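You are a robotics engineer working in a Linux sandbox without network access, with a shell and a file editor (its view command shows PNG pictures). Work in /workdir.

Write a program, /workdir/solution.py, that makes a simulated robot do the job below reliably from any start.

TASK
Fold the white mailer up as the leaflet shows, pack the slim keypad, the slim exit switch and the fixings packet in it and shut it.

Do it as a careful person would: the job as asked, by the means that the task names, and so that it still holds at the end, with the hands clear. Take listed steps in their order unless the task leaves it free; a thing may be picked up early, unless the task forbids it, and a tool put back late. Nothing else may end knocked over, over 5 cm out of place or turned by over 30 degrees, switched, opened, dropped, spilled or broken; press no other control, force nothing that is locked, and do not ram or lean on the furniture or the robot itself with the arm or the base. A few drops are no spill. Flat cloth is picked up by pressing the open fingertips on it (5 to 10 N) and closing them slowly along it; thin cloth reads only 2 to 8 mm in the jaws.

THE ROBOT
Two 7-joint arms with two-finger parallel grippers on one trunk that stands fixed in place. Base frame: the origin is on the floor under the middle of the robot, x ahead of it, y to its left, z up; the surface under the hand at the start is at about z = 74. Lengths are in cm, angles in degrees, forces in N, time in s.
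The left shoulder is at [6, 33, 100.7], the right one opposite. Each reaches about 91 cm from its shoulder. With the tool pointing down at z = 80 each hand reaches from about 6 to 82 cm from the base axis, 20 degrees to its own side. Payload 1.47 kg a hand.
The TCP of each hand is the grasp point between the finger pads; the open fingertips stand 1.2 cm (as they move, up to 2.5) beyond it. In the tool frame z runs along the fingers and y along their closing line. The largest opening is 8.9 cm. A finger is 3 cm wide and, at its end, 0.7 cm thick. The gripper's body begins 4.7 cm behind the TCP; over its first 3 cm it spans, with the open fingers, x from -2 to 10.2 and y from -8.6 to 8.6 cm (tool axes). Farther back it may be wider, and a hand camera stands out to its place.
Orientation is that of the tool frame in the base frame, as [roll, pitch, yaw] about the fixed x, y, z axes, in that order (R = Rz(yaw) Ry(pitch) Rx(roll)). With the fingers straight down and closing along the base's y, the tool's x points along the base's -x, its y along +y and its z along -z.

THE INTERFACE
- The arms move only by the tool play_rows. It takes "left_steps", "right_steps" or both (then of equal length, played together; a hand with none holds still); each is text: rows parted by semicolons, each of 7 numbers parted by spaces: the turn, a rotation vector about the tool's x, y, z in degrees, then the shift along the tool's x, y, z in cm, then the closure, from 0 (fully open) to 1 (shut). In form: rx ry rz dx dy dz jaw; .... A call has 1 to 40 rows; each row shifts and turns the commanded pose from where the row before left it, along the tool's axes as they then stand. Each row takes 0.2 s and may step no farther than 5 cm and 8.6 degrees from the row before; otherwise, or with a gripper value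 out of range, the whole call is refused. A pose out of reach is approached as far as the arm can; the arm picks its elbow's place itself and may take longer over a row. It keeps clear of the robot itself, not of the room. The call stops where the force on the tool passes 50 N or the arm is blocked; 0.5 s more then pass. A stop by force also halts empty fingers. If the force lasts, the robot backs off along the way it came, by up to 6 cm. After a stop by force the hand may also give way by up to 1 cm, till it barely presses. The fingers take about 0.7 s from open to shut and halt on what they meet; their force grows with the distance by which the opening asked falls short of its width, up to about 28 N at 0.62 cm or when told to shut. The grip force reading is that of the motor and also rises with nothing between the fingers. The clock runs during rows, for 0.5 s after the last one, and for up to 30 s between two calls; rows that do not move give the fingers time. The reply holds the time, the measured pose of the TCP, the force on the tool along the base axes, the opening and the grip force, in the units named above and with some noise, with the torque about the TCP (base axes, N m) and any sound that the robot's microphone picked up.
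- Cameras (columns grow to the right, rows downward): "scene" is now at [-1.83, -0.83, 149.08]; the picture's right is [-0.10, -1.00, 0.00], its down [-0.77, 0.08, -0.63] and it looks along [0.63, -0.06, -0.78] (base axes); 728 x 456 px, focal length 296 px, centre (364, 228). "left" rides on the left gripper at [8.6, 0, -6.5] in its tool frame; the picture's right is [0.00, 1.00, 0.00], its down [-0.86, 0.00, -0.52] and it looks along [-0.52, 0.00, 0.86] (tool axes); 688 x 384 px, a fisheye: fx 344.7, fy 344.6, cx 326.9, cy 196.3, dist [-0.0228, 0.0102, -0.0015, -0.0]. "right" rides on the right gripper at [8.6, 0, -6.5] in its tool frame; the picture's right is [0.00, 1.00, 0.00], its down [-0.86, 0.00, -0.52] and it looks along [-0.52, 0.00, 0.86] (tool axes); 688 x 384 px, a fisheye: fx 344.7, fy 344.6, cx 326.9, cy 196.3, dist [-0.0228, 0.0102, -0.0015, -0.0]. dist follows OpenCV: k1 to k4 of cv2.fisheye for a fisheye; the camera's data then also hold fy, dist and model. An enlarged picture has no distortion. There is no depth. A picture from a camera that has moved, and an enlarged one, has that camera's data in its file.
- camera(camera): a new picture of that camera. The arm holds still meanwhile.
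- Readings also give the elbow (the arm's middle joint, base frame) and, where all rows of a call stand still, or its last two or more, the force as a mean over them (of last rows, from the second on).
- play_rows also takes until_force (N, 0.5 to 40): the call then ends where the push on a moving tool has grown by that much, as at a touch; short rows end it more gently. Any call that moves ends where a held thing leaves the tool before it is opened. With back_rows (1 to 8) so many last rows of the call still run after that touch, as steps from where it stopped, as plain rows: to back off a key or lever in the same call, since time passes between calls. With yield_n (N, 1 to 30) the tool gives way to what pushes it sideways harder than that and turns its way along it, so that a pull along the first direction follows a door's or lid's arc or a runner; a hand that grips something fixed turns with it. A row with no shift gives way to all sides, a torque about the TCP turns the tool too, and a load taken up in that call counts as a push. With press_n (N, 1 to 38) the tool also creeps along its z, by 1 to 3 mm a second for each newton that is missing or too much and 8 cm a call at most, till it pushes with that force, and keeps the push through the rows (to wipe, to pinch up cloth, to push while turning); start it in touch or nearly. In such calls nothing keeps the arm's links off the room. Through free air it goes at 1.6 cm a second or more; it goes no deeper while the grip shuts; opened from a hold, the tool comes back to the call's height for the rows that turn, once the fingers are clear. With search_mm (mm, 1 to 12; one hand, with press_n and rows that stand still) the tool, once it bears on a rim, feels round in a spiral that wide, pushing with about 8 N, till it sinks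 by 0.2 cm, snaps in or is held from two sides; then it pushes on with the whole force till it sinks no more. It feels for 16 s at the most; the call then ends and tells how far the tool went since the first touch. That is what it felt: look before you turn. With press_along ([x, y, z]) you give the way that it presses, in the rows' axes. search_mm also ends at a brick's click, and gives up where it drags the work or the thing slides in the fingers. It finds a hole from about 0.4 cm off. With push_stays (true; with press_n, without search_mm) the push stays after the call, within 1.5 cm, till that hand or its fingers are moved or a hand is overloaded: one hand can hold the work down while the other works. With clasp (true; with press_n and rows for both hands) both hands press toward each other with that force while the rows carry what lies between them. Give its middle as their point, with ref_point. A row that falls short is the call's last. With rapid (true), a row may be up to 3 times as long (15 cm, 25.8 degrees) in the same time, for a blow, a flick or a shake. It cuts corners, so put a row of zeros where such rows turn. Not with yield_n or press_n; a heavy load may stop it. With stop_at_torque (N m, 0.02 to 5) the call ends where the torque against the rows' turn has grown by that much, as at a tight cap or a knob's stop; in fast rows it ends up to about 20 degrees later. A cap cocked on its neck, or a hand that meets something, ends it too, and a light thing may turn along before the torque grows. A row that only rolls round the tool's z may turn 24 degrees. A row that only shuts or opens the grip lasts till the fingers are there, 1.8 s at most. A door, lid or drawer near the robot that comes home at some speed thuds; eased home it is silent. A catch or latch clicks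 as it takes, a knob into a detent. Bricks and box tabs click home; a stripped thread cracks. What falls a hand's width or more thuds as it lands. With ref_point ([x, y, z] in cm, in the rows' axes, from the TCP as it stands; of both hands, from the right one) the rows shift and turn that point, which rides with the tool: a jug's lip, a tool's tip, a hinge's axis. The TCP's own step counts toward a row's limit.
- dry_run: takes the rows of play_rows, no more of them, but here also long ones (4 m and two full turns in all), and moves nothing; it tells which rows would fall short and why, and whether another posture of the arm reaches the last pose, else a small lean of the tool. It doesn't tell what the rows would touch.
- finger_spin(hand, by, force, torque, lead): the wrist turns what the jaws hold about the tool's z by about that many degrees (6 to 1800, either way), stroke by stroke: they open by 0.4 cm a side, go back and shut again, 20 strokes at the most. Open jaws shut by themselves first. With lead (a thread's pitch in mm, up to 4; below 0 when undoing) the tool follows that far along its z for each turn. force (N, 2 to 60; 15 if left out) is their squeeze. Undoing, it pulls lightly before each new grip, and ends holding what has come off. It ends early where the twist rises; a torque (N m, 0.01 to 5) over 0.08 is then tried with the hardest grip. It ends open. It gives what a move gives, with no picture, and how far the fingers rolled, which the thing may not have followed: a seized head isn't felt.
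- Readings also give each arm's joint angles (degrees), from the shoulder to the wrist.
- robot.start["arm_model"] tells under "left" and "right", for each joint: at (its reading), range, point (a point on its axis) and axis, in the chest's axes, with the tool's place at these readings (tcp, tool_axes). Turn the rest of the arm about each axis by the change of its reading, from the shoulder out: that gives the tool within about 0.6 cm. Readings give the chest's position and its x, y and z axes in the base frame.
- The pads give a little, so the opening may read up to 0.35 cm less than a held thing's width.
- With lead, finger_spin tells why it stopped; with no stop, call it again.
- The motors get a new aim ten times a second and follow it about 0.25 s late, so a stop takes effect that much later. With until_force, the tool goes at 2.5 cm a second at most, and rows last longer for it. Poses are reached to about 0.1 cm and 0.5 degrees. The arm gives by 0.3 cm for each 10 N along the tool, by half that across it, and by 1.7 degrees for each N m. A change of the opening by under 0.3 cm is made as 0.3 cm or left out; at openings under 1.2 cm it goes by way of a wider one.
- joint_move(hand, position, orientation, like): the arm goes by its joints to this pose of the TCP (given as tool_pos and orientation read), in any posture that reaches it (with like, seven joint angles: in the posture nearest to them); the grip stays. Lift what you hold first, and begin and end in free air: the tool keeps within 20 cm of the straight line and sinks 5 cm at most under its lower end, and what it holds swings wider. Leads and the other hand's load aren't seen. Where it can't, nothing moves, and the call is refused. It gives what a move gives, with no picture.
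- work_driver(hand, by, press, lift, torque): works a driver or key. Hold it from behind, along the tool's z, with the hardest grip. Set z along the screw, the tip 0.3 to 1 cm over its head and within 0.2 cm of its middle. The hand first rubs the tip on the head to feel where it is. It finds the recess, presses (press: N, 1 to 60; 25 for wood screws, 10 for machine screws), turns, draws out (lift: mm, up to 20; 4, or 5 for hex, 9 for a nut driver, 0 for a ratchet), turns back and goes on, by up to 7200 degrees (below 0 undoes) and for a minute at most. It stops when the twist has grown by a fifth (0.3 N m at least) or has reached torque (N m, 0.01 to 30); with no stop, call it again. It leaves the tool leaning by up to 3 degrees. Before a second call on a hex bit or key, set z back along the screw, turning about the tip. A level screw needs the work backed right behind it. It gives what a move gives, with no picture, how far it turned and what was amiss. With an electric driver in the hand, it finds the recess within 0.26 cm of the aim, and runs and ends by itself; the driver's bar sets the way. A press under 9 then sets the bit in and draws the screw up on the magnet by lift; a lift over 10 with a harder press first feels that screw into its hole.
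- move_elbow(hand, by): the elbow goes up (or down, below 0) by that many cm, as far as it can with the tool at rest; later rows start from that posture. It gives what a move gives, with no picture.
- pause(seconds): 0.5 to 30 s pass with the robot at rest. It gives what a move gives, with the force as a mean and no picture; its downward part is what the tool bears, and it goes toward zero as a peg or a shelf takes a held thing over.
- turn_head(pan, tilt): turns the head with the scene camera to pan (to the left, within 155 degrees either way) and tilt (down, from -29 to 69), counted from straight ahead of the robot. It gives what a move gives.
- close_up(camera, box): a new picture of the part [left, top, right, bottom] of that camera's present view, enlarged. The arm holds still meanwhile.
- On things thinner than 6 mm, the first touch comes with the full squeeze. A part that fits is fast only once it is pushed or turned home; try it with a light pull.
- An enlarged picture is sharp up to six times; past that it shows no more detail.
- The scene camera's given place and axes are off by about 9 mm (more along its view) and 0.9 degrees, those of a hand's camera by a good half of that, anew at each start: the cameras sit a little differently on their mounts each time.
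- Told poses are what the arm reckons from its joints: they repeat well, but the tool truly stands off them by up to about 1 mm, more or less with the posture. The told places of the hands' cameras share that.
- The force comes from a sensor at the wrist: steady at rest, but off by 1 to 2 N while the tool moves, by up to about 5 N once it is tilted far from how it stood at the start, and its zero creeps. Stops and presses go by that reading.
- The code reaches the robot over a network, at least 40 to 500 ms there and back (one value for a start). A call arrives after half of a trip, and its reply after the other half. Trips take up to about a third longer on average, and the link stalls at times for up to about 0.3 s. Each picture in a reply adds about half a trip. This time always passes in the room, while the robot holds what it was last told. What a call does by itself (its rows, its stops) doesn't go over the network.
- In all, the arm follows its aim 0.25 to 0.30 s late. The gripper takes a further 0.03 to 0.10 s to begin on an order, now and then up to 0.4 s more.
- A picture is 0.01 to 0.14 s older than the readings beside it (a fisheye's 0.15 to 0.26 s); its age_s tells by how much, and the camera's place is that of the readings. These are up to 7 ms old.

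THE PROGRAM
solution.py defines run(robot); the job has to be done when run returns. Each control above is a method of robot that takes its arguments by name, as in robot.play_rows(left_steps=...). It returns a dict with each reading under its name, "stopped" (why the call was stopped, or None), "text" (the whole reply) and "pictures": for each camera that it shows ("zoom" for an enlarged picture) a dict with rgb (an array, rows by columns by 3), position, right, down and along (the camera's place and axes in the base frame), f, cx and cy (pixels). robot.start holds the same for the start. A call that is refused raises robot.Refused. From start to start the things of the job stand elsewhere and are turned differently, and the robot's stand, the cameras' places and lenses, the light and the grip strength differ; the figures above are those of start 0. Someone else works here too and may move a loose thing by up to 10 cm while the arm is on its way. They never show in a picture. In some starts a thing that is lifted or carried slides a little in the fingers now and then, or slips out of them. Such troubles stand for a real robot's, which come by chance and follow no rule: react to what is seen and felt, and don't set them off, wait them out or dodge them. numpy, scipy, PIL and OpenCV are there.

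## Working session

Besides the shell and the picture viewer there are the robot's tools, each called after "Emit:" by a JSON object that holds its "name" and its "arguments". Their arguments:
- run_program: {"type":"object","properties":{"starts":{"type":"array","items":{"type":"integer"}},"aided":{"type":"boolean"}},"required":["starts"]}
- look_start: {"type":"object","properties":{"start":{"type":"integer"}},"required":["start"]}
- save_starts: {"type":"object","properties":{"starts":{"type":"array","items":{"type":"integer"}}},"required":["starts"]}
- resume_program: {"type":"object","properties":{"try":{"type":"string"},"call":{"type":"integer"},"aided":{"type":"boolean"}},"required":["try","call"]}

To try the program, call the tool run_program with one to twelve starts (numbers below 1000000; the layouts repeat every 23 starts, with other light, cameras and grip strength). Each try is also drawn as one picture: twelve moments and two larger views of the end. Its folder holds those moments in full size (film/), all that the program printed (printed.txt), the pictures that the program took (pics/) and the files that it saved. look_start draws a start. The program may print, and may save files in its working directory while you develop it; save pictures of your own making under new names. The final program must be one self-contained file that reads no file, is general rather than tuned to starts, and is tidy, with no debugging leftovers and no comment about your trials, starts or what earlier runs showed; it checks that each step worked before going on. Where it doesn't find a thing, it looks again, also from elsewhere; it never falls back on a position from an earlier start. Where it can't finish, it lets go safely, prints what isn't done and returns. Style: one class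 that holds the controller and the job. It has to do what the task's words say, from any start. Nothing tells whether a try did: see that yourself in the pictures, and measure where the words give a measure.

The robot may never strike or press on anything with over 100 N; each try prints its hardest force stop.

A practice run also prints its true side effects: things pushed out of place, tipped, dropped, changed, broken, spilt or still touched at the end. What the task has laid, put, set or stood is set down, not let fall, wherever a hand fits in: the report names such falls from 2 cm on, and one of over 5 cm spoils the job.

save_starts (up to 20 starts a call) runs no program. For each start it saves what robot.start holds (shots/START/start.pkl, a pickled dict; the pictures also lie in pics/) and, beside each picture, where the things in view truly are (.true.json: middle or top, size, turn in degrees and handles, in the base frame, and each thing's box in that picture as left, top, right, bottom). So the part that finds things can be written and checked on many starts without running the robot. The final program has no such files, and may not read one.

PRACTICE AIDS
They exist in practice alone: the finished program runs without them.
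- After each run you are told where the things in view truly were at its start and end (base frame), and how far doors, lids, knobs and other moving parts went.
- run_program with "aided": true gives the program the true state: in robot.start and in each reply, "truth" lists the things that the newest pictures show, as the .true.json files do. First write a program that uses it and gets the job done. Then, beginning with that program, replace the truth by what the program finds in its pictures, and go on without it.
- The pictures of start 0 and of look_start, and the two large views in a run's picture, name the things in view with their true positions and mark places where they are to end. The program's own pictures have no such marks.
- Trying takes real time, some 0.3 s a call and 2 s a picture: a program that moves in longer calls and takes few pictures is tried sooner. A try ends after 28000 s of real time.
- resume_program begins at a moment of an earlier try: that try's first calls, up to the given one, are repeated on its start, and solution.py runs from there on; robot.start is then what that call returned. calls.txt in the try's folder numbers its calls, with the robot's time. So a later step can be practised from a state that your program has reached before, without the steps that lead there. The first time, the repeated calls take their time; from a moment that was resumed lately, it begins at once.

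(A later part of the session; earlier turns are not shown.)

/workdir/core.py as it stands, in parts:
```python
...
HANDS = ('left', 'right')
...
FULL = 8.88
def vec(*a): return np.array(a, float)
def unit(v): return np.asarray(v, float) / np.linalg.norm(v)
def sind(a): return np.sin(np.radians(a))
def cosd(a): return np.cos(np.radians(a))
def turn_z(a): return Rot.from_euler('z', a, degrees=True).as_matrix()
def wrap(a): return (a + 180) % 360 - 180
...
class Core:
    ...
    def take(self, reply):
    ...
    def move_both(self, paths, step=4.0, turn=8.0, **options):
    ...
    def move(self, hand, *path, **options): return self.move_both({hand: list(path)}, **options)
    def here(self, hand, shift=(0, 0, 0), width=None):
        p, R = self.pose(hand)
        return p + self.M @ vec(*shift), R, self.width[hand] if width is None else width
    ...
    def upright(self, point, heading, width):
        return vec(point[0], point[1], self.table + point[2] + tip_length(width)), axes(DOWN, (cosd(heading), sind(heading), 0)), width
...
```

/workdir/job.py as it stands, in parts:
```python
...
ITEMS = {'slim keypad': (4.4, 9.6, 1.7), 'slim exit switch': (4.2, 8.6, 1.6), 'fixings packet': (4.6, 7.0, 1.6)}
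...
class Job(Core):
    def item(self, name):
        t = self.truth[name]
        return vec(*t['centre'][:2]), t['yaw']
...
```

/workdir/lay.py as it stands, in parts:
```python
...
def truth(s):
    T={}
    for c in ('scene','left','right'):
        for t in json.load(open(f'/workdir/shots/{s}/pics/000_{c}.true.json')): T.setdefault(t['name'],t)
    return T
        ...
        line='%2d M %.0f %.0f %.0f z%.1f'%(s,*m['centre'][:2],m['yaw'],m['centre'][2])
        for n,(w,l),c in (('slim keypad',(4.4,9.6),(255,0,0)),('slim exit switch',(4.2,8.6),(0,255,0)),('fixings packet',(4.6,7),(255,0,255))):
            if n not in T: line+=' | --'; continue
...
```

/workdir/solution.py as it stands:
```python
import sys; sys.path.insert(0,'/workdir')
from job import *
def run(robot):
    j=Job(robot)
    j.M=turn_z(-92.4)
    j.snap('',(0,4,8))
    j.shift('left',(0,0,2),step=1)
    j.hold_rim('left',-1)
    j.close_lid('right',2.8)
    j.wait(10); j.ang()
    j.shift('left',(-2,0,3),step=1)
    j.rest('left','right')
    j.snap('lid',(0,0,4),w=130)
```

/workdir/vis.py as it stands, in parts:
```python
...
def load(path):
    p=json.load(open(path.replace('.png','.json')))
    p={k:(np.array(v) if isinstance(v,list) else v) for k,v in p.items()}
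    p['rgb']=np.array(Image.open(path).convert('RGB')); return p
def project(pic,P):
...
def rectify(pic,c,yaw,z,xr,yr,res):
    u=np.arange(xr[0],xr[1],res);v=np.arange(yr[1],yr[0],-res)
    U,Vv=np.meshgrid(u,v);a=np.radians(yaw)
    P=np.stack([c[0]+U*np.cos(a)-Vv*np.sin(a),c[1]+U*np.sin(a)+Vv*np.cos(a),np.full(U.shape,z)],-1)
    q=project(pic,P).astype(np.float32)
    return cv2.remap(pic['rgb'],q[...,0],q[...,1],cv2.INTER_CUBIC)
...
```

View /workdir/pics/s.png

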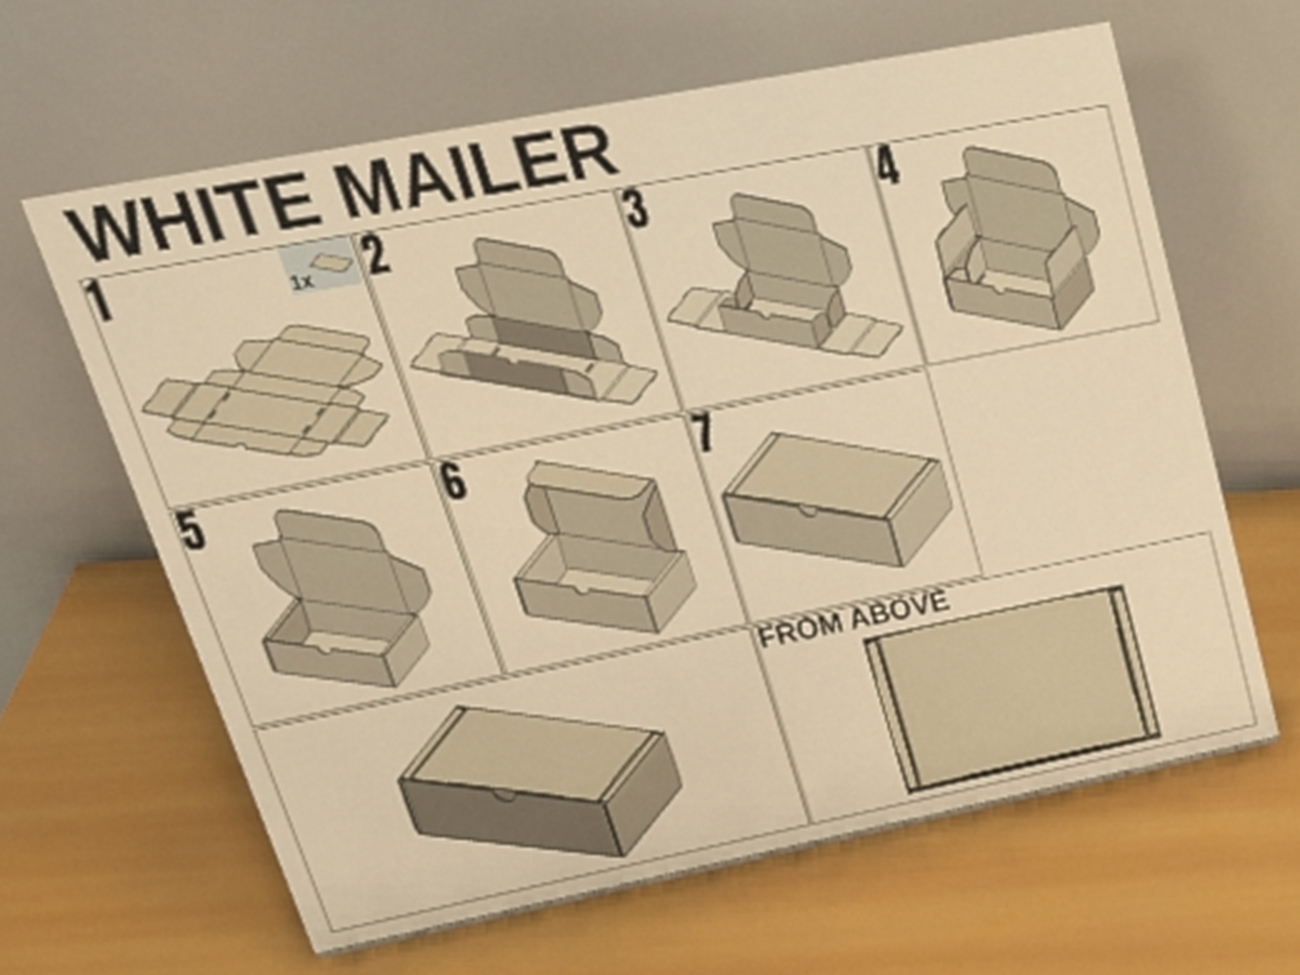

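```bash
cd /workdir; python3 -c "
import json;d=json.load(open('shots/0/pics/000_scene.true.json'));print(d.keys());k=[k for k in d if isinstance(d[k],list)][0];print(k,d[k][:3])"
sed -i "s/for t in json.load(open(f'\/workdir\/shots\/{s}\/pics\/000_{c}.true.json')):/for t in [v for v in json.load(open(f'\/workdir\/shots\/{s}\/pics\/000_{c}.true.json')).values() if isinstance(v,list)][0]:/; /print(json.load/d" lay.py; python3 lay.py
```

```text
dict_keys(['time_s', 'things'])
things [{'name': 'white mailer', 'centre': [54.0, -1.3, 74.1], 'size': [20.6, 12.3, 0.3], 'yaw': -93.0, 'tilt': 0, 'foot_top_z': [74.0, 74.3], 'box': [316, 227, 383, 261]}, {'name': 'slim keypad', 'centre': [58.5, 37.0, 74.8], 'size': [4.4, 9.6, 1.7], 'yaw': 156.0, 'tilt': 0, 'foot_top_z': [74.0, 75.7], 'box': [212, 231, 246, 250]}, {'name': 'white mailer inside', 'top': [54.4, -1.4, 74.3], 'size': [16.2, 9.6], 'yaw': -93.0}]
 0 M 54 -1 -93 z74.1 | 58 37 y156 d53 a62 | 47 -33 y-26 d41 a64 | 67 -24 y-59 d62 a22
 1 M 56 1 73 z74.1 | 66 33 y62 d60 a-28 | 47 -32 y60 d41 a-32 | 58 -37 y-20 d52 a74
 2 M 69 21 83 z74.1 | 62 49 y101 d58 a-5 | 80 -14 y72 d76 a-33 | 53 -27 y-59 d48 a24
 3 M 50 5 -122 z74.1 | 56 40 y53 d51 a-45 | 51 -29 y-105 d45 a-21 | 65 -26 y5 d60 a88
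 4 M 52 -6 -53 z74.1 | 65 33 y-139 d59 a-49 | 54 -43 y80 d49 a2 | 69 -34 y-17 d63 a74
 5 M 50 2 -69 z74.1 | 52 30 y30 d46 a-57 | 81 -24 y37 d75 a-60 | 65 -25 y-4 d60 a78
 6 M 51 -9 -79 z74.1 | 56 28 y-167 d50 a-71 | 51 -37 y119 d45 a34 | 77 -32 y-166 d71 a-76
 7 M 50 6 -99 z74.1 | 55 40 y38 d50 a-60 | 57 -19 y-27 d53 a48 | 72 -18 y-33 d68 a44
 8 M 59 -4 -85 z74.1 | 58 45 y20 d53 a-83 | 74 -21 y169 d69 a69 | 73 -31 y156 d67 a65
 9 M 62 8 36 z74.1 | 57 53 y21 d55 a89 | 56 -31 y-2 d51 a86 | 59 -15 y-76 d56 a-5
10 M 56 2 -88 z74.1 | 68 25 y137 d63 a54 | 45 -36 y122 d39 a37 | 76 -26 y82 d70 a-14
11 M 49 3 -101 z74.1 | 65 29 y49 d59 a-37 | 63 -28 y-65 d58 a20 | 67 -19 y-84 d62 a-7
12 M 56 1 40 z74.1 | 57 48 y-88 d53 a-14 | 44 -22 y161 d40 a55 | 53 -29 y163 d47 a68
13 M 56 4 -113 z74.1 | 67 39 y9 d61 a-87 | 53 -28 y-33 d47 a51 | 76 -24 y97 d71 a-1
14 M 55 -3 -114 z74.1 | 55 27 y-140 d49 a-43 | 45 -38 y-140 d40 a-43 | 87 -22 y126 d82 a28
15 M 57 -1 -119 z74.1 | 69 36 y148 d63 a56 | 68 -32 y52 d62 a-39 | 54 -37 y67 d48 a-19
16 M 60 7 152 z74.1 | 54 33 y67 d48 a-23 | 68 -34 y-136 d62 a-45 | 53 -31 y-163 d47 a-75
17 M 47 4 -79 z74.1 | 58 43 y155 d53 a54 | 51 -24 y-44 d46 a35 | 80 -8 y61 d78 a-48
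18 M 60 9 -131 z74.1 | 58 37 y10 d53 a-84 | 59 -20 y3 d55 a80 | 71 -25 y-177 d66 a86
19 M 59 22 -175 z74.1 | 72 46 y103 d67 a1 | 65 -23 y-98 d60 a-17 | 51 -36 y1 d45 a-86
20 M 50 1 -92 z74.1 | 54 35 y-97 d48 a-9 | 60 -38 y-170 d54 a-75 | 70 -21 y12 d65 a-89
21 M 56 -3 -114 z74.1 | 72 41 y179 d67 a82 | 70 -30 y-72 d64 a16 | 50 -35 y-61 d44 a31
22 M 60 10 -70 z74.1 | 64 37 y-139 d59 a-53 | 62 -34 y-69 d56 a22 | 59 -24 y173 d54 a73
```

View /workdir/pics/s.png

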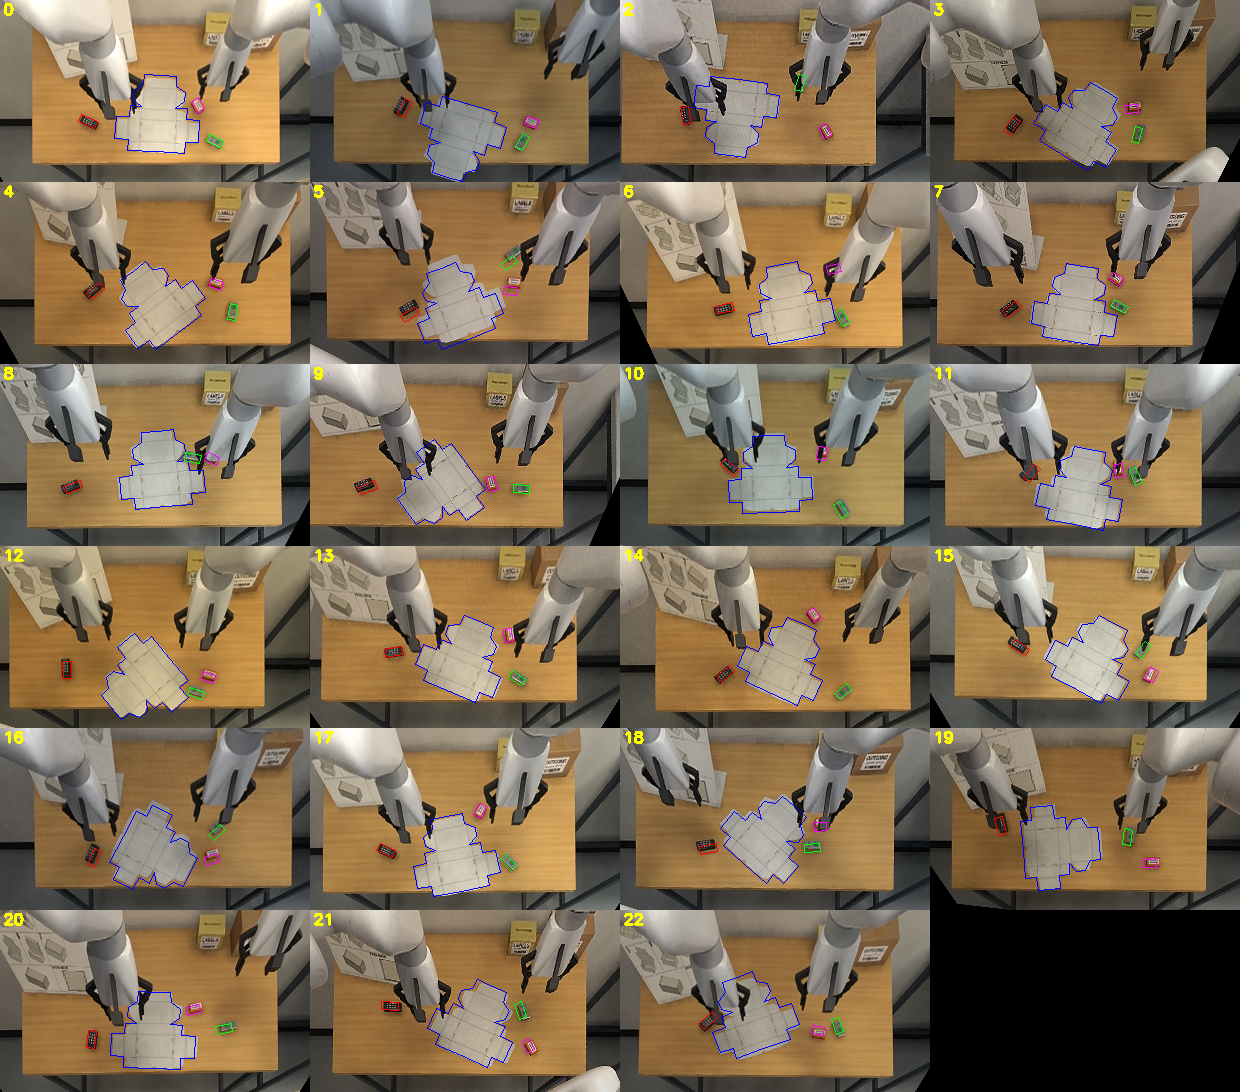

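```bash
cd /workdir; for r in 014 025 026 027 029 033; do echo "== $r"; sed -n '3,$p' runs/${r}_start0/solution.py; done; head -30 runs/014_start0/printed.txt | cut -c1-200
```

```text
== 014
def run(robot):
    j=Job(robot); j.ready(); j.show('ready',q=True)
    j.pick('right','slim exit switch',120); j.place('right','slim exit switch',(50,-46),180)
    j.drag({'left':(-15,0),'right':(15,0)},(44.5,-7),-90)
    j.drag({'left':(-15,0),'right':(15,0)},(44.5,-7),-90)
    j.transfer('right',j.at((6,24,4),DOWN,-U,FULL),4)
    j.hold('left',(2,0),DOWN,-V,force=20); j.show('hold',q=True)
    j.edge_lift('right',(4,24.23),V,5.5,-U,height=2)
    j.show('',q=True)
    j.snap()
== 025
def run(robot):
    j=Job(robot)
    j.raise_back()
    j.raise_front()
    j.fold_ear('left',-1,-1)
    j.fold_ear('left',-1,1)
    j.snap('',(0,4,8))
    j.follow()
    j.roll_side('left',-1)
== 026
def run(robot):
    j=Job(robot)
    j.anchor='right',j.tip('right')
    j.fold_ear('left',-1,1)
    j.fold_ear('left',-1,-1)
    j.raise_side('left',-1)
    j.roll_side('left',-1)
== 027
def run(robot):
    j=Job(robot)
    j.hold('left',(-9.5,0),DOWN,-V,5,force=30,height=8)
    j.move('right',j.here('right',(0,0,2)),j.at((10,0,10),DOWN,-V,7),j.at((20,-3,10),DOWN,-V,0))
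    j.fold_ear('right',1,1)
    j.fold_ear('right',1,-1)
    j.raise_side('right',1)
    j.clamp_ears('left',-1)
    j.roll_side('right',1)
== 029
def run(robot):
    j=Job(robot)
    j.M=turn_z(-92.3)
    j.seat('right',1)
    j.hold_wall('right',1)
    j.move('left',*[j.here('left',(0,0,0.5),4)]*3,j.at((-10,0,9),DOWN,-V,4)); j.ang('free')
    j.raise_side('left',-1)
    j.roll_side('left',-1)
    j.seat('left',-1)
    j.move('right',*[j.here('right',(0,0,0.5),4)]*3,j.at((10,0,9),DOWN,-V,4))
    j.rest('left','right',height=12)
    j.snap('box',(0,4,8))
== 033
def run(robot):
    j=Job(robot)
    j.M=turn_z(-92.2)
    j.anchor='right',j.tip('right')
    j.snap('',(0,4,8))
    j.raise_side('left',-1)
    j.roll_side('left',-1)
    j.seat('left',-1)
    j.move('right',*[j.here('right',(0,0,0.5),4)]*3,j.at((10,0,9),DOWN,-V,4))
    j.rest('left','right',height=12)
    j.snap('box',(0,4,8))
ready t=11 L[-30.81 -9.60 24.75] F[0.1 0.3 -0.4] w8.9[ -88   53  116  123  -46   88 -137] R[29.12 -6.50 24.84] F[0.3 0.4 -0.1] w8.9[ -88   53  116  122  -45   88 -137]
grip slim exit switch t=17 R[32.15 -5.03 0.34] F[-0.1 -0.0 -0.1] w4.2
16.6
pressed t=33 L[-14.95 0.00 0.33] F[-2.5 -4.2 12.5] w8.9 R[14.92 -0.09 0.34] F[3.6 -3.8 14.1] w8.9
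dragged t=37 L[-8.81 -9.58 0.19] F[-3.3 3.8 10.5] w9.1 R[20.94 -8.01 0.17] F[-1.5 4.2 10.8] w9.1
   STOP stopped in row 1 (left hand): the held thing left the tool; the commanded pose is now the measured one
  ANG drag [45.7, -6.0, 74.2] -91.0 0 
pressed t=44 L[-14.92 0.00 0.31] F[-2.3 -3.0 12.8] w8.9 R[15.01 -0.09 0.29] F[3.4 -3.8 12.6] w8.9
dragged t=46 L[-14.08 -0.99 0.30] F[-3.0 4.4 10.3] w9.0 R[15.78 -0.64 0.29] F[-2.7 3.7 10.4] w9.0
  ANG drag [44.9, -6.6, 74.2] -91.0 0 
hold t=56 L[2.14 0.10 0.30] F[-6.3 -3.0 20.2] w8.9[ -2  60  63  99 -62  62 -99] R[5.99 24.01 4.02] F[0.1 0.4 -0.2] w8.9[-11  59  46  72 -43  66 -51]
table t=59 R[3.96 26.24 0.31] F[0.6 0.3 0.4] w8.9
edge t=63 R[4.09 25.26 0.46] F[0.1 4.4 -0.3] w8.9
lifted t=67 R[4.15 24.59 5.22] F[0.1 8.6 1.2] w8.9
  ANG  [44.9, -6.7, 74.1] -91.0 0 BW=5 L=8 TF=3
 t=67 L[2.22 0.06 0.29] F[-3.4 -2.6 19.8] w9.0[ -2  60  63  99 -61  62 -99] R[4.15 24.59 5.22] F[0.1 8.6 1.2] w8.9[ -6  61  45  63 -40  72 -53]
  ANG  [44.9, -6.7, 74.1] -91.0 0 BW=5 L=8 TF=3
```

```bash
cd /workdir; cat runs/003_start0/solution.py | head -30; python3 - <<'E'
from lay import *
ims=[]
for s in range(23):
    for c in ('left','right'):
        p=load(f'shots/{s}/pics/000_{c}.png')
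        for t in json.load(open(f'shots/{s}/pics/000_{c}.true.json'))['things']:
            if t['name'] in('slim keypad','slim exit switch','fixings packet'):
                b=t['box']
                if b[0]>3 and b[1]>3 and b[2]<684 and b[3]<380:
                    im=rectify(p,t['centre'][:2],t['yaw'],75.6,(-5,5),(-7,7),0.12); cv2.putText(im,str(s),(2,10),0,0.4,(255,255,0)); ims.append((t['name'],im))
ims=[i for n,i in sorted(ims,key=lambda a:a[0])]
print(len(ims))
while len(ims)%14: ims.append(ims[0]*0)
cv2.imwrite('pics/s.png',np.vstack([np.hstack(ims[i:i+14]) for i in range(0,len(ims),14)])[...,::-1])
E
```

```text
import numpy as np, os, sys, json
from scipy.spatial.transform import Rotation as Rot
def pose(r,h):
    return np.array(r[h+'_tool_pos'],float), Rot.from_euler('xyz',r[h+'_orientation'],degrees=True).as_matrix()
def rows(p0,R0,p1,R1,n,jaw):
    out=[];rv=Rot.from_matrix(R0.T@R1).as_rotvec()/n;R=R0
    for i in range(n):
        d=R.T@(p1-p0)/n
        out.append(' '.join('%.4f'%v for v in [*np.degrees(rv),*d,jaw]))
        R=R@Rot.from_rotvec(rv).as_matrix()
    return ';'.join(out)
def run(robot):
    print(os.getcwd(), os.listdir('.'), sys.path, sys.version)
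    try: print(os.listdir('/workdir'))
    except Exception as e: print(e)
    r=robot.start
    print(json.dumps(r.get('truth')))
    D=np.diag([-1.,1,-1])
    pl,Rl=pose(r,'left');pr,Rr=pose(r,'right')
    r=robot.play_rows(left_steps=rows(pl,Rl,np.array([35,55,100.]),D,12,0),right_steps=rows(pr,Rr,np.array([35,-55,100.]),D,12,0))
    print(r['text']); print(r.keys(), r['pictures'].keys())
    r=robot.camera(camera='scene')
    print(json.dumps(r.get('truth')))
    r=robot.close_up(camera='scene',box=[180,70,330,200])
    print(r['text'])
    r=robot.close_up(camera='scene',box=[260,180,440,290])
    pl,Rl=pose(r,'left')
    R1=Rot.from_euler('y',-35,degrees=True).as_matrix()@D
    r=robot.play_rows(left_steps=rows(pl,Rl,np.array([68,38,105.]),R1,14,0))
    print(r['text'])Traceback (most recent call last):
  File "<stdin>", line 8, in <module>
KeyError: 'box'
```

View /workdir/pics/s.png

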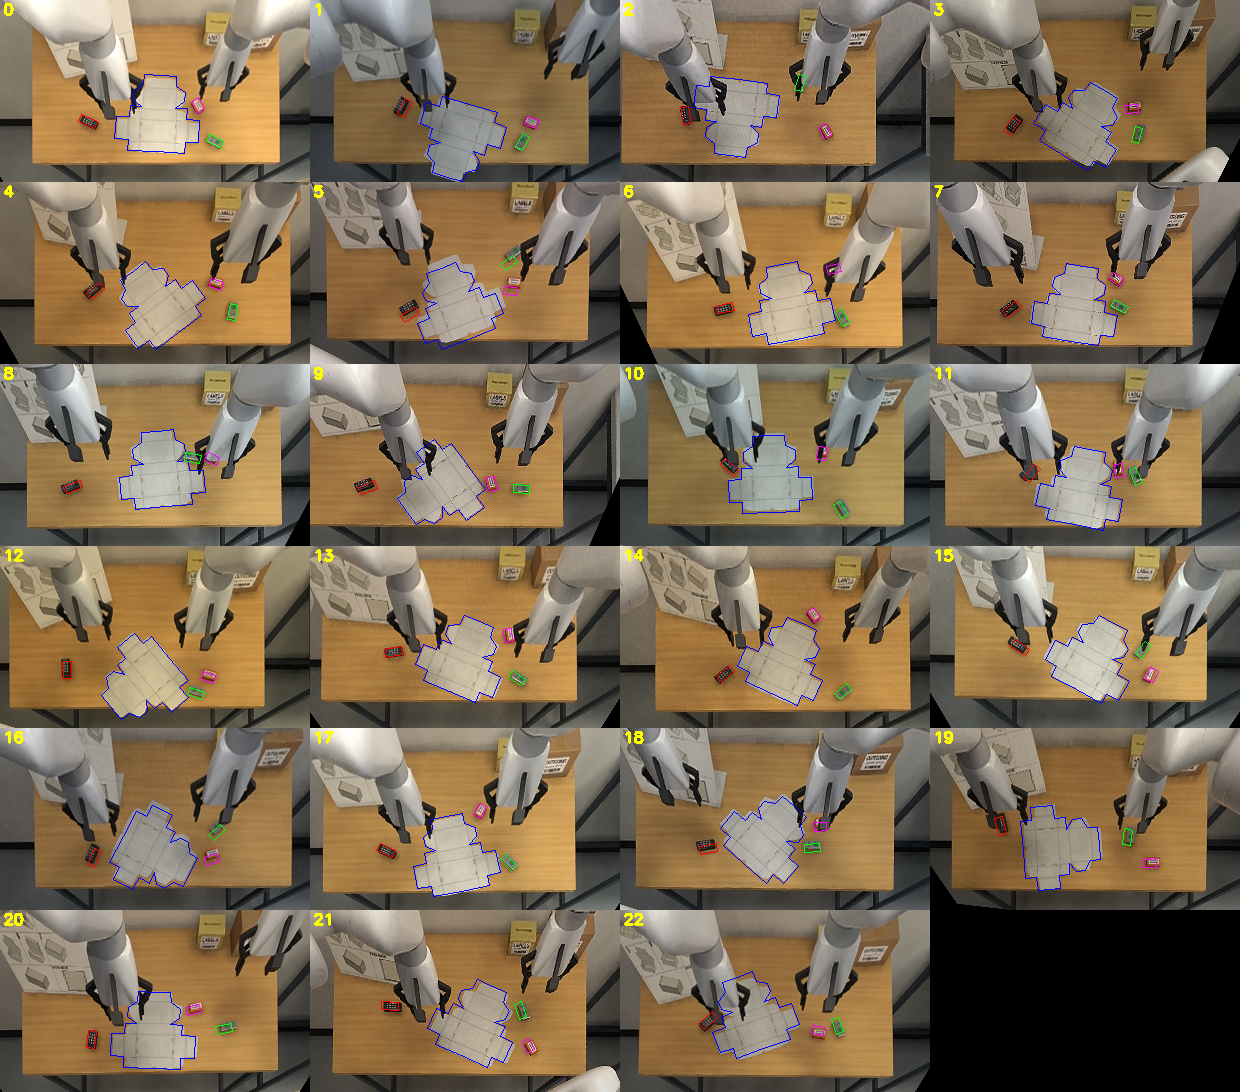

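```bash
cd /workdir; mkdir -p data; cat > solution.py <<'E'
import sys,pickle; sys.path.insert(0,'/workdir')
from job import *
from vis import project
def run(robot):
    class J(Job):
        def sync(self): self.M=np.eye(3); self.o=vec(0,0,74)
    j=J(robot); D={}
    j.move_both({h:[j.upright((34,52*s,25),180,FULL)] for h,s in zip(HANDS,(1,-1))})
    r=j.take(robot.camera(camera='scene')); D['scene']=r['pictures']['scene']
    q=project(D['scene'],[(30,60,74),(30,-60,74),(100,60,74),(100,-60,74)])
    b=[int(max(q[:,0].min(),0)),int(q[:,1].min()),int(min(q[:,0].max(),728)),int(q[:,1].max())]
    D['table']=j.take(robot.close_up(camera='scene',box=b))['pictures']['zoom']
    m=j.truth['white mailer']; c=vec(*m['centre'])+turn_z(m['yaw'])@vec(0,6,0)
    q=project(D['scene'],[c+(a,b,0) for a in (-27,27) for b in (-27,27)])
    D['blank']=j.take(robot.close_up(camera='scene',box=[int(x) for x in (*q.min(0),*q.max(0))]))['pictures']['zoom']
    D['truth']=dict(j.truth)
    for h,s in zip(HANDS,(1,-1)):
        for a in (180,-s*115,-s*50):
            p=c+12*vec(cosd(a),sind(a),0)
            j.move(h,j.upright((p[0],p[1],24),a,FULL),*[j.upright((p[0],p[1],24),a,FULL)]*2)
            D[h,a]=robot.camera(camera=h)['pictures'][h]
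        for n in ITEMS:
            p,yaw=j.item(n)
            if (p[1]>0)!=(s>0): continue
            d=p-(6,33*s); p=p-unit(d)*max(0,np.linalg.norm(d)-70)
            a=min((yaw+90,yaw-90),key=lambda a:abs(wrap(a+135*s)))
            j.move(h,*[j.upright((*p,10),a,7)]*3)
            D[n]=j.take(robot.camera(camera=h))['pictures'][h]
        j.move(h,j.here(h,(0,0,12)),j.upright((34,52*s,25),180,FULL))
    D['truth2']=dict(j.truth)
    pickle.dump(D,open('/workdir/data/g_%.0f_%.0f_%.0f_%d.pkl'%(*m['centre'][:2],m['yaw'],D['scene']['rgb'].mean()*10),'wb'))
E
```

```text
(no output)
```

Emit:
{"name": "run_program", "arguments": {"starts": [1,5,10,12,16,9], "aided": true}}

```text
start 1: the program ran to its end; ended at 47 s after 24 calls; force stops 0; side effects: none; picture: runs/038_start1/film.png
truly, at the start (base frame, cm): white mailer middle [56.2, 0.9, 74.1], turned 73.0 degrees; slim keypad middle [65.9, 33.1, 74.8], turned 62.0 degrees; white mailer inside top [55.8, 1.1, 74.3], turned 73.0 degrees; slim exit switch middle [47.2, -31.7, 74.8], turned 60.0 degrees; fixings packet middle [57.9, -36.9, 74.8], turned -20.0 degrees; white mailer back wall middle [47.4, 3.6, 74.1], turned to -0.0 degrees (shut 90.0, open 0.0); white mailer right lid wing middle [41.9, 17.2, 74.1], turned to 0.0 degrees (shut 90.0, open 0.0); white mailer lid middle [38.7, 6.2, 74.1], turned to -0.0 degrees (shut 90.0, open 0.0); white mailer right back ear middle [51.2, 15.7, 74.1], turned to 0.0 degrees (shut 90.0, open 0.0); white mailer tuck flap middle [30.4, 8.7, 74.1], turned to -0.0 degrees (shut 90.0, open 0.0); white mailer right outer wall middle [60.1, 13.8, 74.1], turned to 0.0 degrees (shut 90.0, open 0.0); white mailer right wall top middle [61.0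, 17.0, 74.1], turned to 0.0 degrees (shut 90.0, open 0.0); white mailer left lid wing middle [35.3, -4.8, 74.1], turned to 0.0 degrees (shut 90.0, open 0.0); white mailer left inner wall middle [50.4, -18.3, 74.1], turned to 0.0 degrees (shut 90.0, open 0.0); white mailer left back ear middle [43.9, -8.7, 74.1], turned to 0.0 degrees (shut 90.0, open 0.0); white mailer right inner wall middle [62.0, 20.2, 74.1], turned to 0.0 degrees (shut 90.0, open 0.0)
truly, at the end (base frame, cm): white mailer middle [56.2, 0.9, 74.1], turned 73.0 degrees; slim keypad middle [65.9, 33.1, 74.8], turned 62.0 degrees; white mailer inside top [55.8, 1.1, 74.3], turned 73.0 degrees; slim exit switch middle [47.2, -31.7, 74.8], turned 60.0 degrees; fixings packet middle [57.9, -36.9, 74.8], turned -20.0 degrees; white mailer right lid wing middle [41.9, 17.2, 74.1], turned to 0.0 degrees (shut 90.0, open 0.0)
truly, parts that move: white mailer back wall turns from 90 (shut) to 0 (open) degrees: -0 at the start, -0 to -0 on the way, -0 at the end; white mailer right lid wing turns from 90 (shut) to 0 (open) degrees: 0 at the start, 0 to 0 on the way, 0 at the end; white mailer lid turns from 90 (shut) to 0 (open) degrees: -0 at the start, -0 to -0 on the way, -0 at the end; white mailer right back ear turns from 90 (shut) to 0 (open) degrees: 0 at the start, 0 to 0 on the way, 0 at the end; white mailer tuck flap turns from 90 (shut) to 0 (open) degrees: -0 at the start, -0 to -0 on the way, -0 at the end; white mailer right outer wall turns from 90 (shut) to 0 (open) degrees: 0 at the start, 0 to 0 on the way, 0 at the end; white mailer right wall top turns from 90 (shut) to 0 (open) degrees: 0 at the start, 0 to 0 on the way, 0 at the end; white mailer left lid wing turns from 90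 (shut) to 0 (open) degrees: 0 at the start, 0 to 0 on the way, 0 at the end
   TEXT right hand out of reach, approached as far as the arm can: row 9 (row 9: the arm is stretched; short by 0.8 cm and 4.0 degrees)

start 5: the program ran to its end; ended at 42 s after 24 calls; force stops 0; side effects: none; picture: runs/038_start5/film.png
truly, at the start (base frame, cm): white mailer middle [50.2, 2.5, 74.1], turned -69.0 degrees; slim keypad middle [52.2, 30.3, 74.8], turned 30.0 degrees; white mailer inside top [50.5, 2.6, 74.3], turned -69.0 degrees; slim exit switch middle [80.6, -24.2, 74.8], turned 37.0 degrees; fixings packet middle [65.4, -24.8, 74.8], turned -4.0 degrees; white mailer left back ear middle [54.1, 17.6, 74.1], turned to 0.0 degrees (shut 90.0, open 0.0); white mailer left outer wall middle [45.4, 15.0, 74.1], turned to 0.0 degrees (shut 90.0, open 0.0); white mailer left wall top middle [44.1, 18.1, 74.1], turned to 0.0 degrees (shut 90.0, open 0.0); white mailer left lid wing middle [63.2, 19.7, 74.1], turned to 0.0 degrees (shut 90.0, open 0.0); white mailer left inner wall middle [42.9, 21.2, 74.1], turned to 0.0 degrees (shut 90.0, open 0.0); white mailer back wall middle [58.8, 5.8, 74.1], turned to -0.0 degrees (shut 90.0, open 0.0); white mailer lid middle [67.2, 9.0, 74.1], turned to -0.0 degrees (shut 90.0, open 0.0); white mailer left front ear middle [37.1, 11.1, 74.1], turned to -0.0 degrees (shut 90.0, open 0.0); white mailer tuck flap middle [75.3, 12.1, 74.1], turned to -0.0 degrees (shut 90.0, open 0.0); white mailer front wall middle [41.6, -0.8, 74.1], turned to 0.0 degrees (shut 90.0, open 0.0); white mailer right front ear middle [46.3, -12.7, 74.1], turned to -0.0 degrees (shut 90.0, open 0.0)
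truly, at the end (base frame, cm): white mailer middle [50.2, 2.5, 74.1], turned -69.0 degrees; slim keypad middle [52.2, 30.3, 74.8], turned 30.0 degrees; white mailer inside top [50.5, 2.6, 74.3], turned -69.0 degrees; slim exit switch middle [80.6, -24.2, 74.8], turned 37.0 degrees; fixings packet middle [65.4, -24.8, 74.8], turned -4.0 degrees; white mailer left inner wall middle [42.9, 21.2, 74.1], turned to 0.0 degrees (shut 90.0, open 0.0); white mailer left wall top middle [44.1, 18.1, 74.1], turned to 0.0 degrees (shut 90.0, open 0.0); white mailer left outer wall middle [45.4, 15.0, 74.1], turned to 0.0 degrees (shut 90.0, open 0.0); white mailer left back ear middle [54.1, 17.6, 74.1], turned to 0.0 degrees (shut 90.0, open 0.0); white mailer left front ear middle [37.1, 11.1, 74.1], turned to -0.0 degrees (shut 90.0, open 0.0); white mailer left lid wing middle [63.2, 19.7, 74.1], turned to 0.0 degrees (shut 90.0, open 0.0)
truly, parts that move: white mailer left back ear turns from 90 (shut) to 0 (open) degrees: 0 at the start, 0 to 0 on the way, 0 at the end; white mailer left outer wall turns from 90 (shut) to 0 (open) degrees: 0 at the start, 0 to 0 on the way, 0 at the end; white mailer left wall top turns from 90 (shut) to 0 (open) degrees: 0 at the start, 0 to 0 on the way, 0 at the end; white mailer left lid wing turns from 90 (shut) to 0 (open) degrees: 0 at the start, 0 to 0 on the way, 0 at the end; white mailer left inner wall turns from 90 (shut) to 0 (open) degrees: 0 at the start, 0 to 0 on the way, 0 at the end; white mailer back wall turns from 90 (shut) to 0 (open) degrees: -0 at the start, -0 to -0 on the way, -0 at the end; white mailer lid turns from 90 (shut) to 0 (open) degrees: -0 at the start, -0 to -0 on the way, -0 at the end; white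 mailer left front ear turns from 90 (shut) to 0 (open) degrees: -0 at the start, -0 to -0 on the way, -0 at the end
   TEXT left hand out of reach, approached as far as the arm can: row 9 (row 9: the arm is stretched; short by 0.6 cm and 3.0 degrees)
   TEXT left hand out of reach, approached as far as the arm can: row 16 (row 16: joint 3, 7 at its end (1 is at the shoulder); short by 1.7 cm and 7.0 degrees)
   TEXT right hand out of reach, approached as far as the arm can: row 3 (row 3: the arm is stretched; short by 0.6 cm and 3.0 degrees)

start 10: the program ran to its end; ended at 46 s after 24 calls; force stops 0; side effects: none; picture: runs/038_start10/film.png
truly, at the start (base frame, cm): white mailer middle [56.0, 2.5, 74.1], turned -88.0 degrees; slim keypad middle [68.2, 25.1, 74.8], turned 137.0 degrees; white mailer inside top [56.4, 2.5, 74.3], turned -88.0 degrees; slim exit switch middle [44.8, -36.2, 74.8], turned 122.0 degrees; fixings packet middle [76.1, -25.8, 74.8], turned 82.0 degrees; white mailer left front ear middle [46.4, 14.9, 74.1], turned to -0.0 degrees (shut 90.0, open 0.0); white mailer front wall middle [46.8, 2.1, 74.1], turned to 0.0 degrees (shut 90.0, open 0.0); white mailer left outer wall middle [55.4, 15.9, 74.1], turned to 0.0 degrees (shut 90.0, open 0.0); white mailer left wall top middle [55.3, 19.3, 74.1], turned to 0.0 degrees (shut 90.0, open 0.0); white mailer left inner wall middle [55.2, 22.6, 74.1], turned to 0.0 degrees (shut 90.0, open 0.0); white mailer right front ear middle [47.4, -10.6, 74.1], turned to -0.0 degrees (shut 90.0, open 0.0); white mailer right inner wall middle [56.8, -17.6, 74.1], turned to 0.0 degrees (shut 90.0, open 0.0); white mailer right wall top middle [56.6, -14.3, 74.1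], turned to 0.0 degrees (shut 90.0, open 0.0); white mailer left back ear middle [64.5, 15.6, 74.1], turned to 0.0 degrees (shut 90.0, open 0.0); white mailer right outer wall middle [56.5, -10.9, 74.1], turned to 0.0 degrees (shut 90.0, open 0.0); white mailer back wall middle [65.2, 2.9, 74.1], turned to -0.0 degrees (shut 90.0, open 0.0)
truly, at the end (base frame, cm): white mailer middle [56.0, 2.5, 74.1], turned -88.0 degrees; slim keypad middle [68.2, 25.1, 74.8], turned 137.0 degrees; white mailer inside top [56.4, 2.5, 74.3], turned -88.0 degrees; slim exit switch middle [44.8, -36.2, 74.8], turned 122.0 degrees; fixings packet middle [76.1, -25.8, 74.8], turned 82.0 degrees; white mailer right lid wing middle [74.8, -8.2, 74.1], turned to 0.0 degrees (shut 90.0, open 0.0); white mailer right back ear middle [65.5, -9.9, 74.1], turned to 0.0 degrees (shut 90.0, open 0.0); white mailer right inner wall middle [56.8, -17.6, 74.1], turned to 0.0 degrees (shut 90.0, open 0.0); white mailer right wall top middle [56.6, -14.3, 74.1], turned to 0.0 degrees (shut 90.0, open 0.0); white mailer right outer wall middle [56.5, -10.9, 74.1], turned to 0.0 degrees (shut 90.0, open 0.0); white mailer lid middle [74.2, 3.2, 74.1], turned to -0.0 degrees (shut 90.0, open 0.0); product box middle [106.6, -33.0, 77.0], turned -93.0 degrees; white mailer tuck flap middle [82.9, 3.6, 74.1], turned to -0.0 degrees (shut 90.0, open 0.0); white mailer back wall middle [65.2, 2.9, 74.1], turned to -0.0 degrees (shut 90.0, open 0.0); white mailer right front ear middle [47.4, -10.6, 74.1], turned to -0.0 degrees (shut 90.0, open 0.0); stock carton middle [104.6, -55.0, 79.0], turned -86.0 degrees
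truly, parts that move: white mailer left front ear turns from 90 (shut) to 0 (open) degrees: -0 at the start, -0 to -0 on the way, -0 at the end; white mailer front wall turns from 90 (shut) to 0 (open) degrees: 0 at the start, 0 to 0 on the way, 0 at the end; white mailer left outer wall turns from 90 (shut) to 0 (open) degrees: 0 at the start, 0 to 0 on the way, 0 at the end; white mailer left wall top turns from 90 (shut) to 0 (open) degrees: 0 at the start, 0 to 0 on the way, 0 at the end; white mailer left inner wall turns from 90 (shut) to 0 (open) degrees: 0 at the start, 0 to 0 on the way, 0 at the end; white mailer right front ear turns from 90 (shut) to 0 (open) degrees: -0 at the start, -0 to -0 on the way, -0 at the end; white mailer right inner wall turns from 90 (shut) to 0 (open) degrees: 0 at the start, 0 to 0 on the way, 0 at the end; white mailer right wall top turns from 90 (shut) to 0 (open) degrees: 0 at the start, 0 to 0 on the way, 0 at the end
   TEXT left hand out of reach, approached as far as the arm can: row 3 (row 3: the arm is stretched; short by 0.4 cm and 2.0 degrees)
   TEXT right hand out of reach, approached as far as the arm can: row 9 (row 9: the arm is stretched; short by 0.9 cm and 4.0 degrees)
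   TEXT right hand out of reach, approached as far as the arm can: row 1 (row 1: the arm is stretched; short by 1.3 cm and 7.0 degrees)
   TEXT right hand out of reach, approached as far as the arm can: row 3 (row 3: joint 1 at its end (1 is at the shoulder); short by 3.8 cm and 0.0 degrees)

start 12: the program ran to its end; ended at 41 s after 24 calls; force stops 0; side effects: none; picture: runs/038_start12/film.png
truly, at the start (base frame, cm): white mailer middle [55.5, 1.3, 74.1], turned 40.0 degrees; slim keypad middle [57.0, 48.1, 74.8], turned -88.0 degrees; white mailer inside top [55.3, 1.6, 74.3], turned 40.0 degrees; slim exit switch middle [44.2, -22.4, 74.8], turned 161.0 degrees; fixings packet middle [52.9, -29.3, 74.8], turned 163.0 degrees; white mailer right lid wing middle [52.6, 22.8, 74.1], turned to 0.0 degrees (shut 90.0, open 0.0); white mailer lid middle [43.9, 15.4, 74.1], turned to -0.0 degrees (shut 90.0, open 0.0); white mailer tuck flap middle [38.3, 22.1, 74.1], turned to -0.0 degrees (shut 90.0, open 0.0); white mailer left inner wall middle [40.0, -11.5, 74.1], turned to 0.0 degrees (shut 90.0, open 0.0); white mailer left wall top middle [42.6, -9.4, 74.1], turned to 0.0 degrees (shut 90.0, open 0.0); white mailer right back ear middle [59.5, 16.4, 74.1], turned to 0.0 degrees (shut 90.0, open 0.0); white mailer left outer wall middle [45.2, -7.2, 74.1], turned to 0.0 degrees (shut 90.0, open 0.0); white mailer left front ear middle [51.5, -13.8, 74.1], turned to -0.0 degrees (shut 90.0, open 0.0); white mailer back wall middle [49.6, 8.4, 74.1], turned to -0.0 degrees (shut 90.0, open 0.0); white mailer left back ear middle [39.9, 0.2, 74.1], turned to 0.0 degrees (shut 90.0, open 0.0); white mailer left lid wing middle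 [35.0, 8.1, 74.1], turned to 0.0 degrees (shut 90.0, open 0.0)
truly, at the end (base frame, cm): white mailer middle [55.5, 1.3, 74.1], turned 40.0 degrees; slim keypad middle [57.0, 48.1, 74.8], turned -88.0 degrees; white mailer inside top [55.3, 1.6, 74.3], turned 40.0 degrees; slim exit switch middle [44.2, -22.4, 74.8], turned 161.0 degrees; fixings packet middle [52.9, -29.3, 74.8], turned 163.0 degrees; white mailer tuck flap middle [38.3, 22.1, 74.1], turned to -0.0 degrees (shut 90.0, open 0.0); white mailer left inner wall middle [40.0, -11.5, 74.1], turned to 0.0 degrees (shut 90.0, open 0.0); white mailer left front ear middle [51.5, -13.8, 74.1], turned to -0.0 degrees (shut 90.0, open 0.0); white mailer right lid wing middle [52.6, 22.8, 74.1], turned to 0.0 degrees (shut 90.0, open 0.0); white mailer left wall top middle [42.6, -9.4, 74.1], turned to 0.0 degrees (shut 90.0, open 0.0)
truly, parts that move: white mailer right lid wing turns from 90 (shut) to 0 (open) degrees: 0 at the start, 0 to 0 on the way, 0 at the end; white mailer lid turns from 90 (shut) to 0 (open) degrees: -0 at the start, -0 to -0 on the way, -0 at the end; white mailer tuck flap turns from 90 (shut) to 0 (open) degrees: -0 at the start, -0 to -0 on the way, -0 at the end; white mailer left inner wall turns from 90 (shut) to 0 (open) degrees: 0 at the start, 0 to 0 on the way, 0 at the end; white mailer left wall top turns from 90 (shut) to 0 (open) degrees: 0 at the start, 0 to 0 on the way, 0 at the end; white mailer right back ear turns from 90 (shut) to 0 (open) degrees: 0 at the start, 0 to 0 on the way, 0 at the end; white mailer left outer wall turns from 90 (shut) to 0 (open) degrees: 0 at the start, 0 to 0 on the way, 0 at the end; white mailer left front ear turns from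 90 (shut) to 0 (open) degrees: -0 at the start, -0 to -0 on the way, -0 at the end
   TEXT right hand out of reach, approached as far as the arm can: row 6 (row 6: the arm is stretched; short by 1.4 cm and 7.0 degrees)
   TEXT right hand out of reach, approached as far as the arm can: row 14 (row 14: joint 3, 7 at its end (1 is at the shoulder); short by 1.4 cm and 5.0 degrees)

start 16: the program ran to its end; ended at 47 s after 24 calls; force stops 0; side effects: none; picture: runs/038_start16/film.png
truly, at the start (base frame, cm): white mailer middle [59.6, 6.7, 74.1], turned 152.0 degrees; slim keypad middle [53.7, 33.2, 74.8], turned 67.0 degrees; white mailer inside top [59.4, 6.3, 74.3], turned 152.0 degrees; slim exit switch middle [67.8, -34.1, 74.8], turned -136.0 degrees; fixings packet middle [53.1, -31.2, 74.8], turned -163.0 degrees; white mailer right inner wall middle [41.8, 16.0, 74.1], turned to 0.0 degrees (shut 90.0, open 0.0); white mailer right wall top middle [44.7, 14.4, 74.1], turned to 0.0 degrees (shut 90.0, open 0.0); white mailer right outer wall middle [47.7, 12.9, 74.1], turned to 0.0 degrees (shut 90.0, open 0.0); white mailer right front ear middle [52.5, 20.6, 74.1], turned to -0.0 degrees (shut 90.0, open 0.0); white mailer right back ear middle [44.1, 4.5, 74.1], turned to 0.0 degrees (shut 90.0, open 0.0); white mailer tuck flap middle [47.1, -17.2, 74.1], turned to -0.0 degrees (shut 90.0, open 0.0); white mailer lid middle [51.2, -9.5, 74.1], turned to -0.0 degrees (shut 90.0, open 0.0); white mailer front wall middle [63.9, 14.8, 74.1], turned to 0.0 degrees (shut 90.0, open 0.0); white mailer right lid wing middle [40.9, -4.3, 74.1], turned to 0.0 degrees (shut 90.0, open 0.0); white mailer back wall middle [55.3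, -1.5, 74.1], turned to -0.0 degrees (shut 90.0, open 0.0); white mailer left lid wing middle [61.3, -14.9, 74.1], turned to 0.0 degrees (shut 90.0, open 0.0)
truly, at the end (base frame, cm): white mailer middle [59.6, 6.7, 74.1], turned 152.0 degrees; slim keypad middle [53.7, 33.2, 74.8], turned 67.0 degrees; white mailer inside top [59.4, 6.3, 74.3], turned 152.0 degrees; slim exit switch middle [67.8, -34.1, 74.8], turned -136.0 degrees; fixings packet middle [53.1, -31.2, 74.8], turned -163.0 degrees; white mailer tuck flap middle [47.1, -17.2, 74.1], turned to -0.0 degrees (shut 90.0, open 0.0); white mailer left lid wing middle [61.3, -14.9, 74.1], turned to 0.0 degrees (shut 90.0, open 0.0); white mailer lid middle [51.2, -9.5, 74.1], turned to -0.0 degrees (shut 90.0, open 0.0); white mailer right front ear middle [52.5, 20.6, 74.1], turned to -0.0 degrees (shut 90.0, open 0.0)
truly, parts that move: white mailer right inner wall turns from 90 (shut) to 0 (open) degrees: 0 at the start, 0 to 0 on the way, 0 at the end; white mailer right wall top turns from 90 (shut) to 0 (open) degrees: 0 at the start, 0 to 0 on the way, 0 at the end; white mailer right outer wall turns from 90 (shut) to 0 (open) degrees: 0 at the start, 0 to 0 on the way, 0 at the end; white mailer right front ear turns from 90 (shut) to 0 (open) degrees: -0 at the start, -0 to -0 on the way, -0 at the end; white mailer right back ear turns from 90 (shut) to 0 (open) degrees: 0 at the start, 0 to 0 on the way, 0 at the end; white mailer tuck flap turns from 90 (shut) to 0 (open) degrees: -0 at the start, -0 to -0 on the way, -0 at the end; white mailer lid turns from 90 (shut) to 0 (open) degrees: -0 at the start, -0 to -0 on the way, -0 at the end; white mailer front wall turns from 90 (shut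) to 0 (open) degrees: 0 at the start, 0 to 0 on the way, 0 at the end
   TEXT left hand out of reach, approached as far as the arm can: row 7 (row 7: the arm is stretched; short by 1.4 cm and 7.0 degrees)
   TEXT right hand out of reach, approached as far as the arm can: row 5 (row 5: the arm is stretched; short by 1.1 cm and 5.0 degrees)
   TEXT right hand out of reach, approached as far as the arm can: row 10 (row 10: joint 3, 7 at its end (1 is at the shoulder); short by 1.3 cm and 3.0 degrees)

start 9: the program ran to its end; ended at 43 s after 24 calls; force stops 0; side effects: none; picture: runs/038_start9/film.png
truly, at the start (base frame, cm): white mailer middle [61.6, 8.0, 74.1], turned 36.0 degrees; slim keypad middle [57.2, 53.3, 74.8], turned 21.0 degrees; white mailer inside top [61.4, 8.4, 74.3], turned 36.0 degrees; slim exit switch middle [56.5, -31.0, 74.8], turned -2.0 degrees; fixings packet middle [59.2, -14.6, 74.8], turned -76.0 degrees; white mailer left lid wing middle [41.5, 16.1, 74.1], turned to 0.0 degrees (shut 90.0, open 0.0); white mailer lid middle [50.8, 22.8, 74.1], turned to -0.0 degrees (shut 90.0, open 0.0); white mailer left back ear middle [46.0, 7.8, 74.1], turned to 0.0 degrees (shut 90.0, open 0.0); white mailer tuck flap middle [45.7, 29.8, 74.1], turned to -0.0 degrees (shut 90.0, open 0.0); white mailer back wall middle [56.2, 15.5, 74.1], turned to -0.0 degrees (shut 90.0, open 0.0); white mailer left inner wall middle [45.4, -3.8, 74.1], turned to 0.0 degrees (shut 90.0, open 0.0); white mailer left outer wall middle [50.8, 0.1, 74.1], turned to 0.0 degrees (shut 90.0, open 0.0); white mailer left wall top middle [48.0, -1.9, 74.1], turned to 0.0 degrees (shut 90.0, open 0.0); white mailer right lid wing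 middle [60.0, 29.6, 74.1], turned to 0.0 degrees (shut 90.0, open 0.0); white mailer left front ear middle [56.7, -6.8, 74.1], turned to -0.0 degrees (shut 90.0, open 0.0); white mailer right back ear middle [66.5, 22.9, 74.1], turned to 0.0 degrees (shut 90.0, open 0.0)
truly, at the end (base frame, cm): white mailer middle [61.6, 8.0, 74.1], turned 36.0 degrees; slim keypad middle [57.2, 53.3, 74.8], turned 21.0 degrees; white mailer inside top [61.4, 8.4, 74.3], turned 36.0 degrees; slim exit switch middle [56.5, -31.0, 74.8], turned -2.0 degrees; fixings packet middle [59.2, -14.6, 74.8], turned -76.0 degrees; white mailer tuck flap middle [45.7, 29.8, 74.1], turned to -0.0 degrees (shut 90.0, open 0.0); white mailer lid middle [50.8, 22.8, 74.1], turned to -0.0 degrees (shut 90.0, open 0.0); white mailer right lid wing middle [60.0, 29.6, 74.1], turned to 0.0 degrees (shut 90.0, open 0.0)
truly, parts that move: white mailer left lid wing turns from 90 (shut) to 0 (open) degrees: 0 at the start, 0 to 0 on the way, 0 at the end; white mailer lid turns from 90 (shut) to 0 (open) degrees: -0 at the start, -0 to -0 on the way, -0 at the end; white mailer left back ear turns from 90 (shut) to 0 (open) degrees: 0 at the start, 0 to 0 on the way, 0 at the end; white mailer tuck flap turns from 90 (shut) to 0 (open) degrees: -0 at the start, -0 to -0 on the way, -0 at the end; white mailer back wall turns from 90 (shut) to 0 (open) degrees: -0 at the start, -0 to -0 on the way, -0 at the end; white mailer left inner wall turns from 90 (shut) to 0 (open) degrees: 0 at the start, 0 to 0 on the way, 0 at the end; white mailer left outer wall turns from 90 (shut) to 0 (open) degrees: 0 at the start, 0 to 0 on the way, 0 at the end; white mailer left wall top turns from 90 (shut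) to 0 (open) degrees: 0 at the start, 0 to 0 on the way, 0 at the end
   TEXT right hand out of reach, approached as far as the arm can: row 6 (row 6: the arm is stretched; short by 1.3 cm and 6.0 degrees)
   TEXT right hand out of reach, approached as far as the arm can: row 1 (row 1: the arm is stretched; short by 1.2 cm and 7.0 degrees)
```

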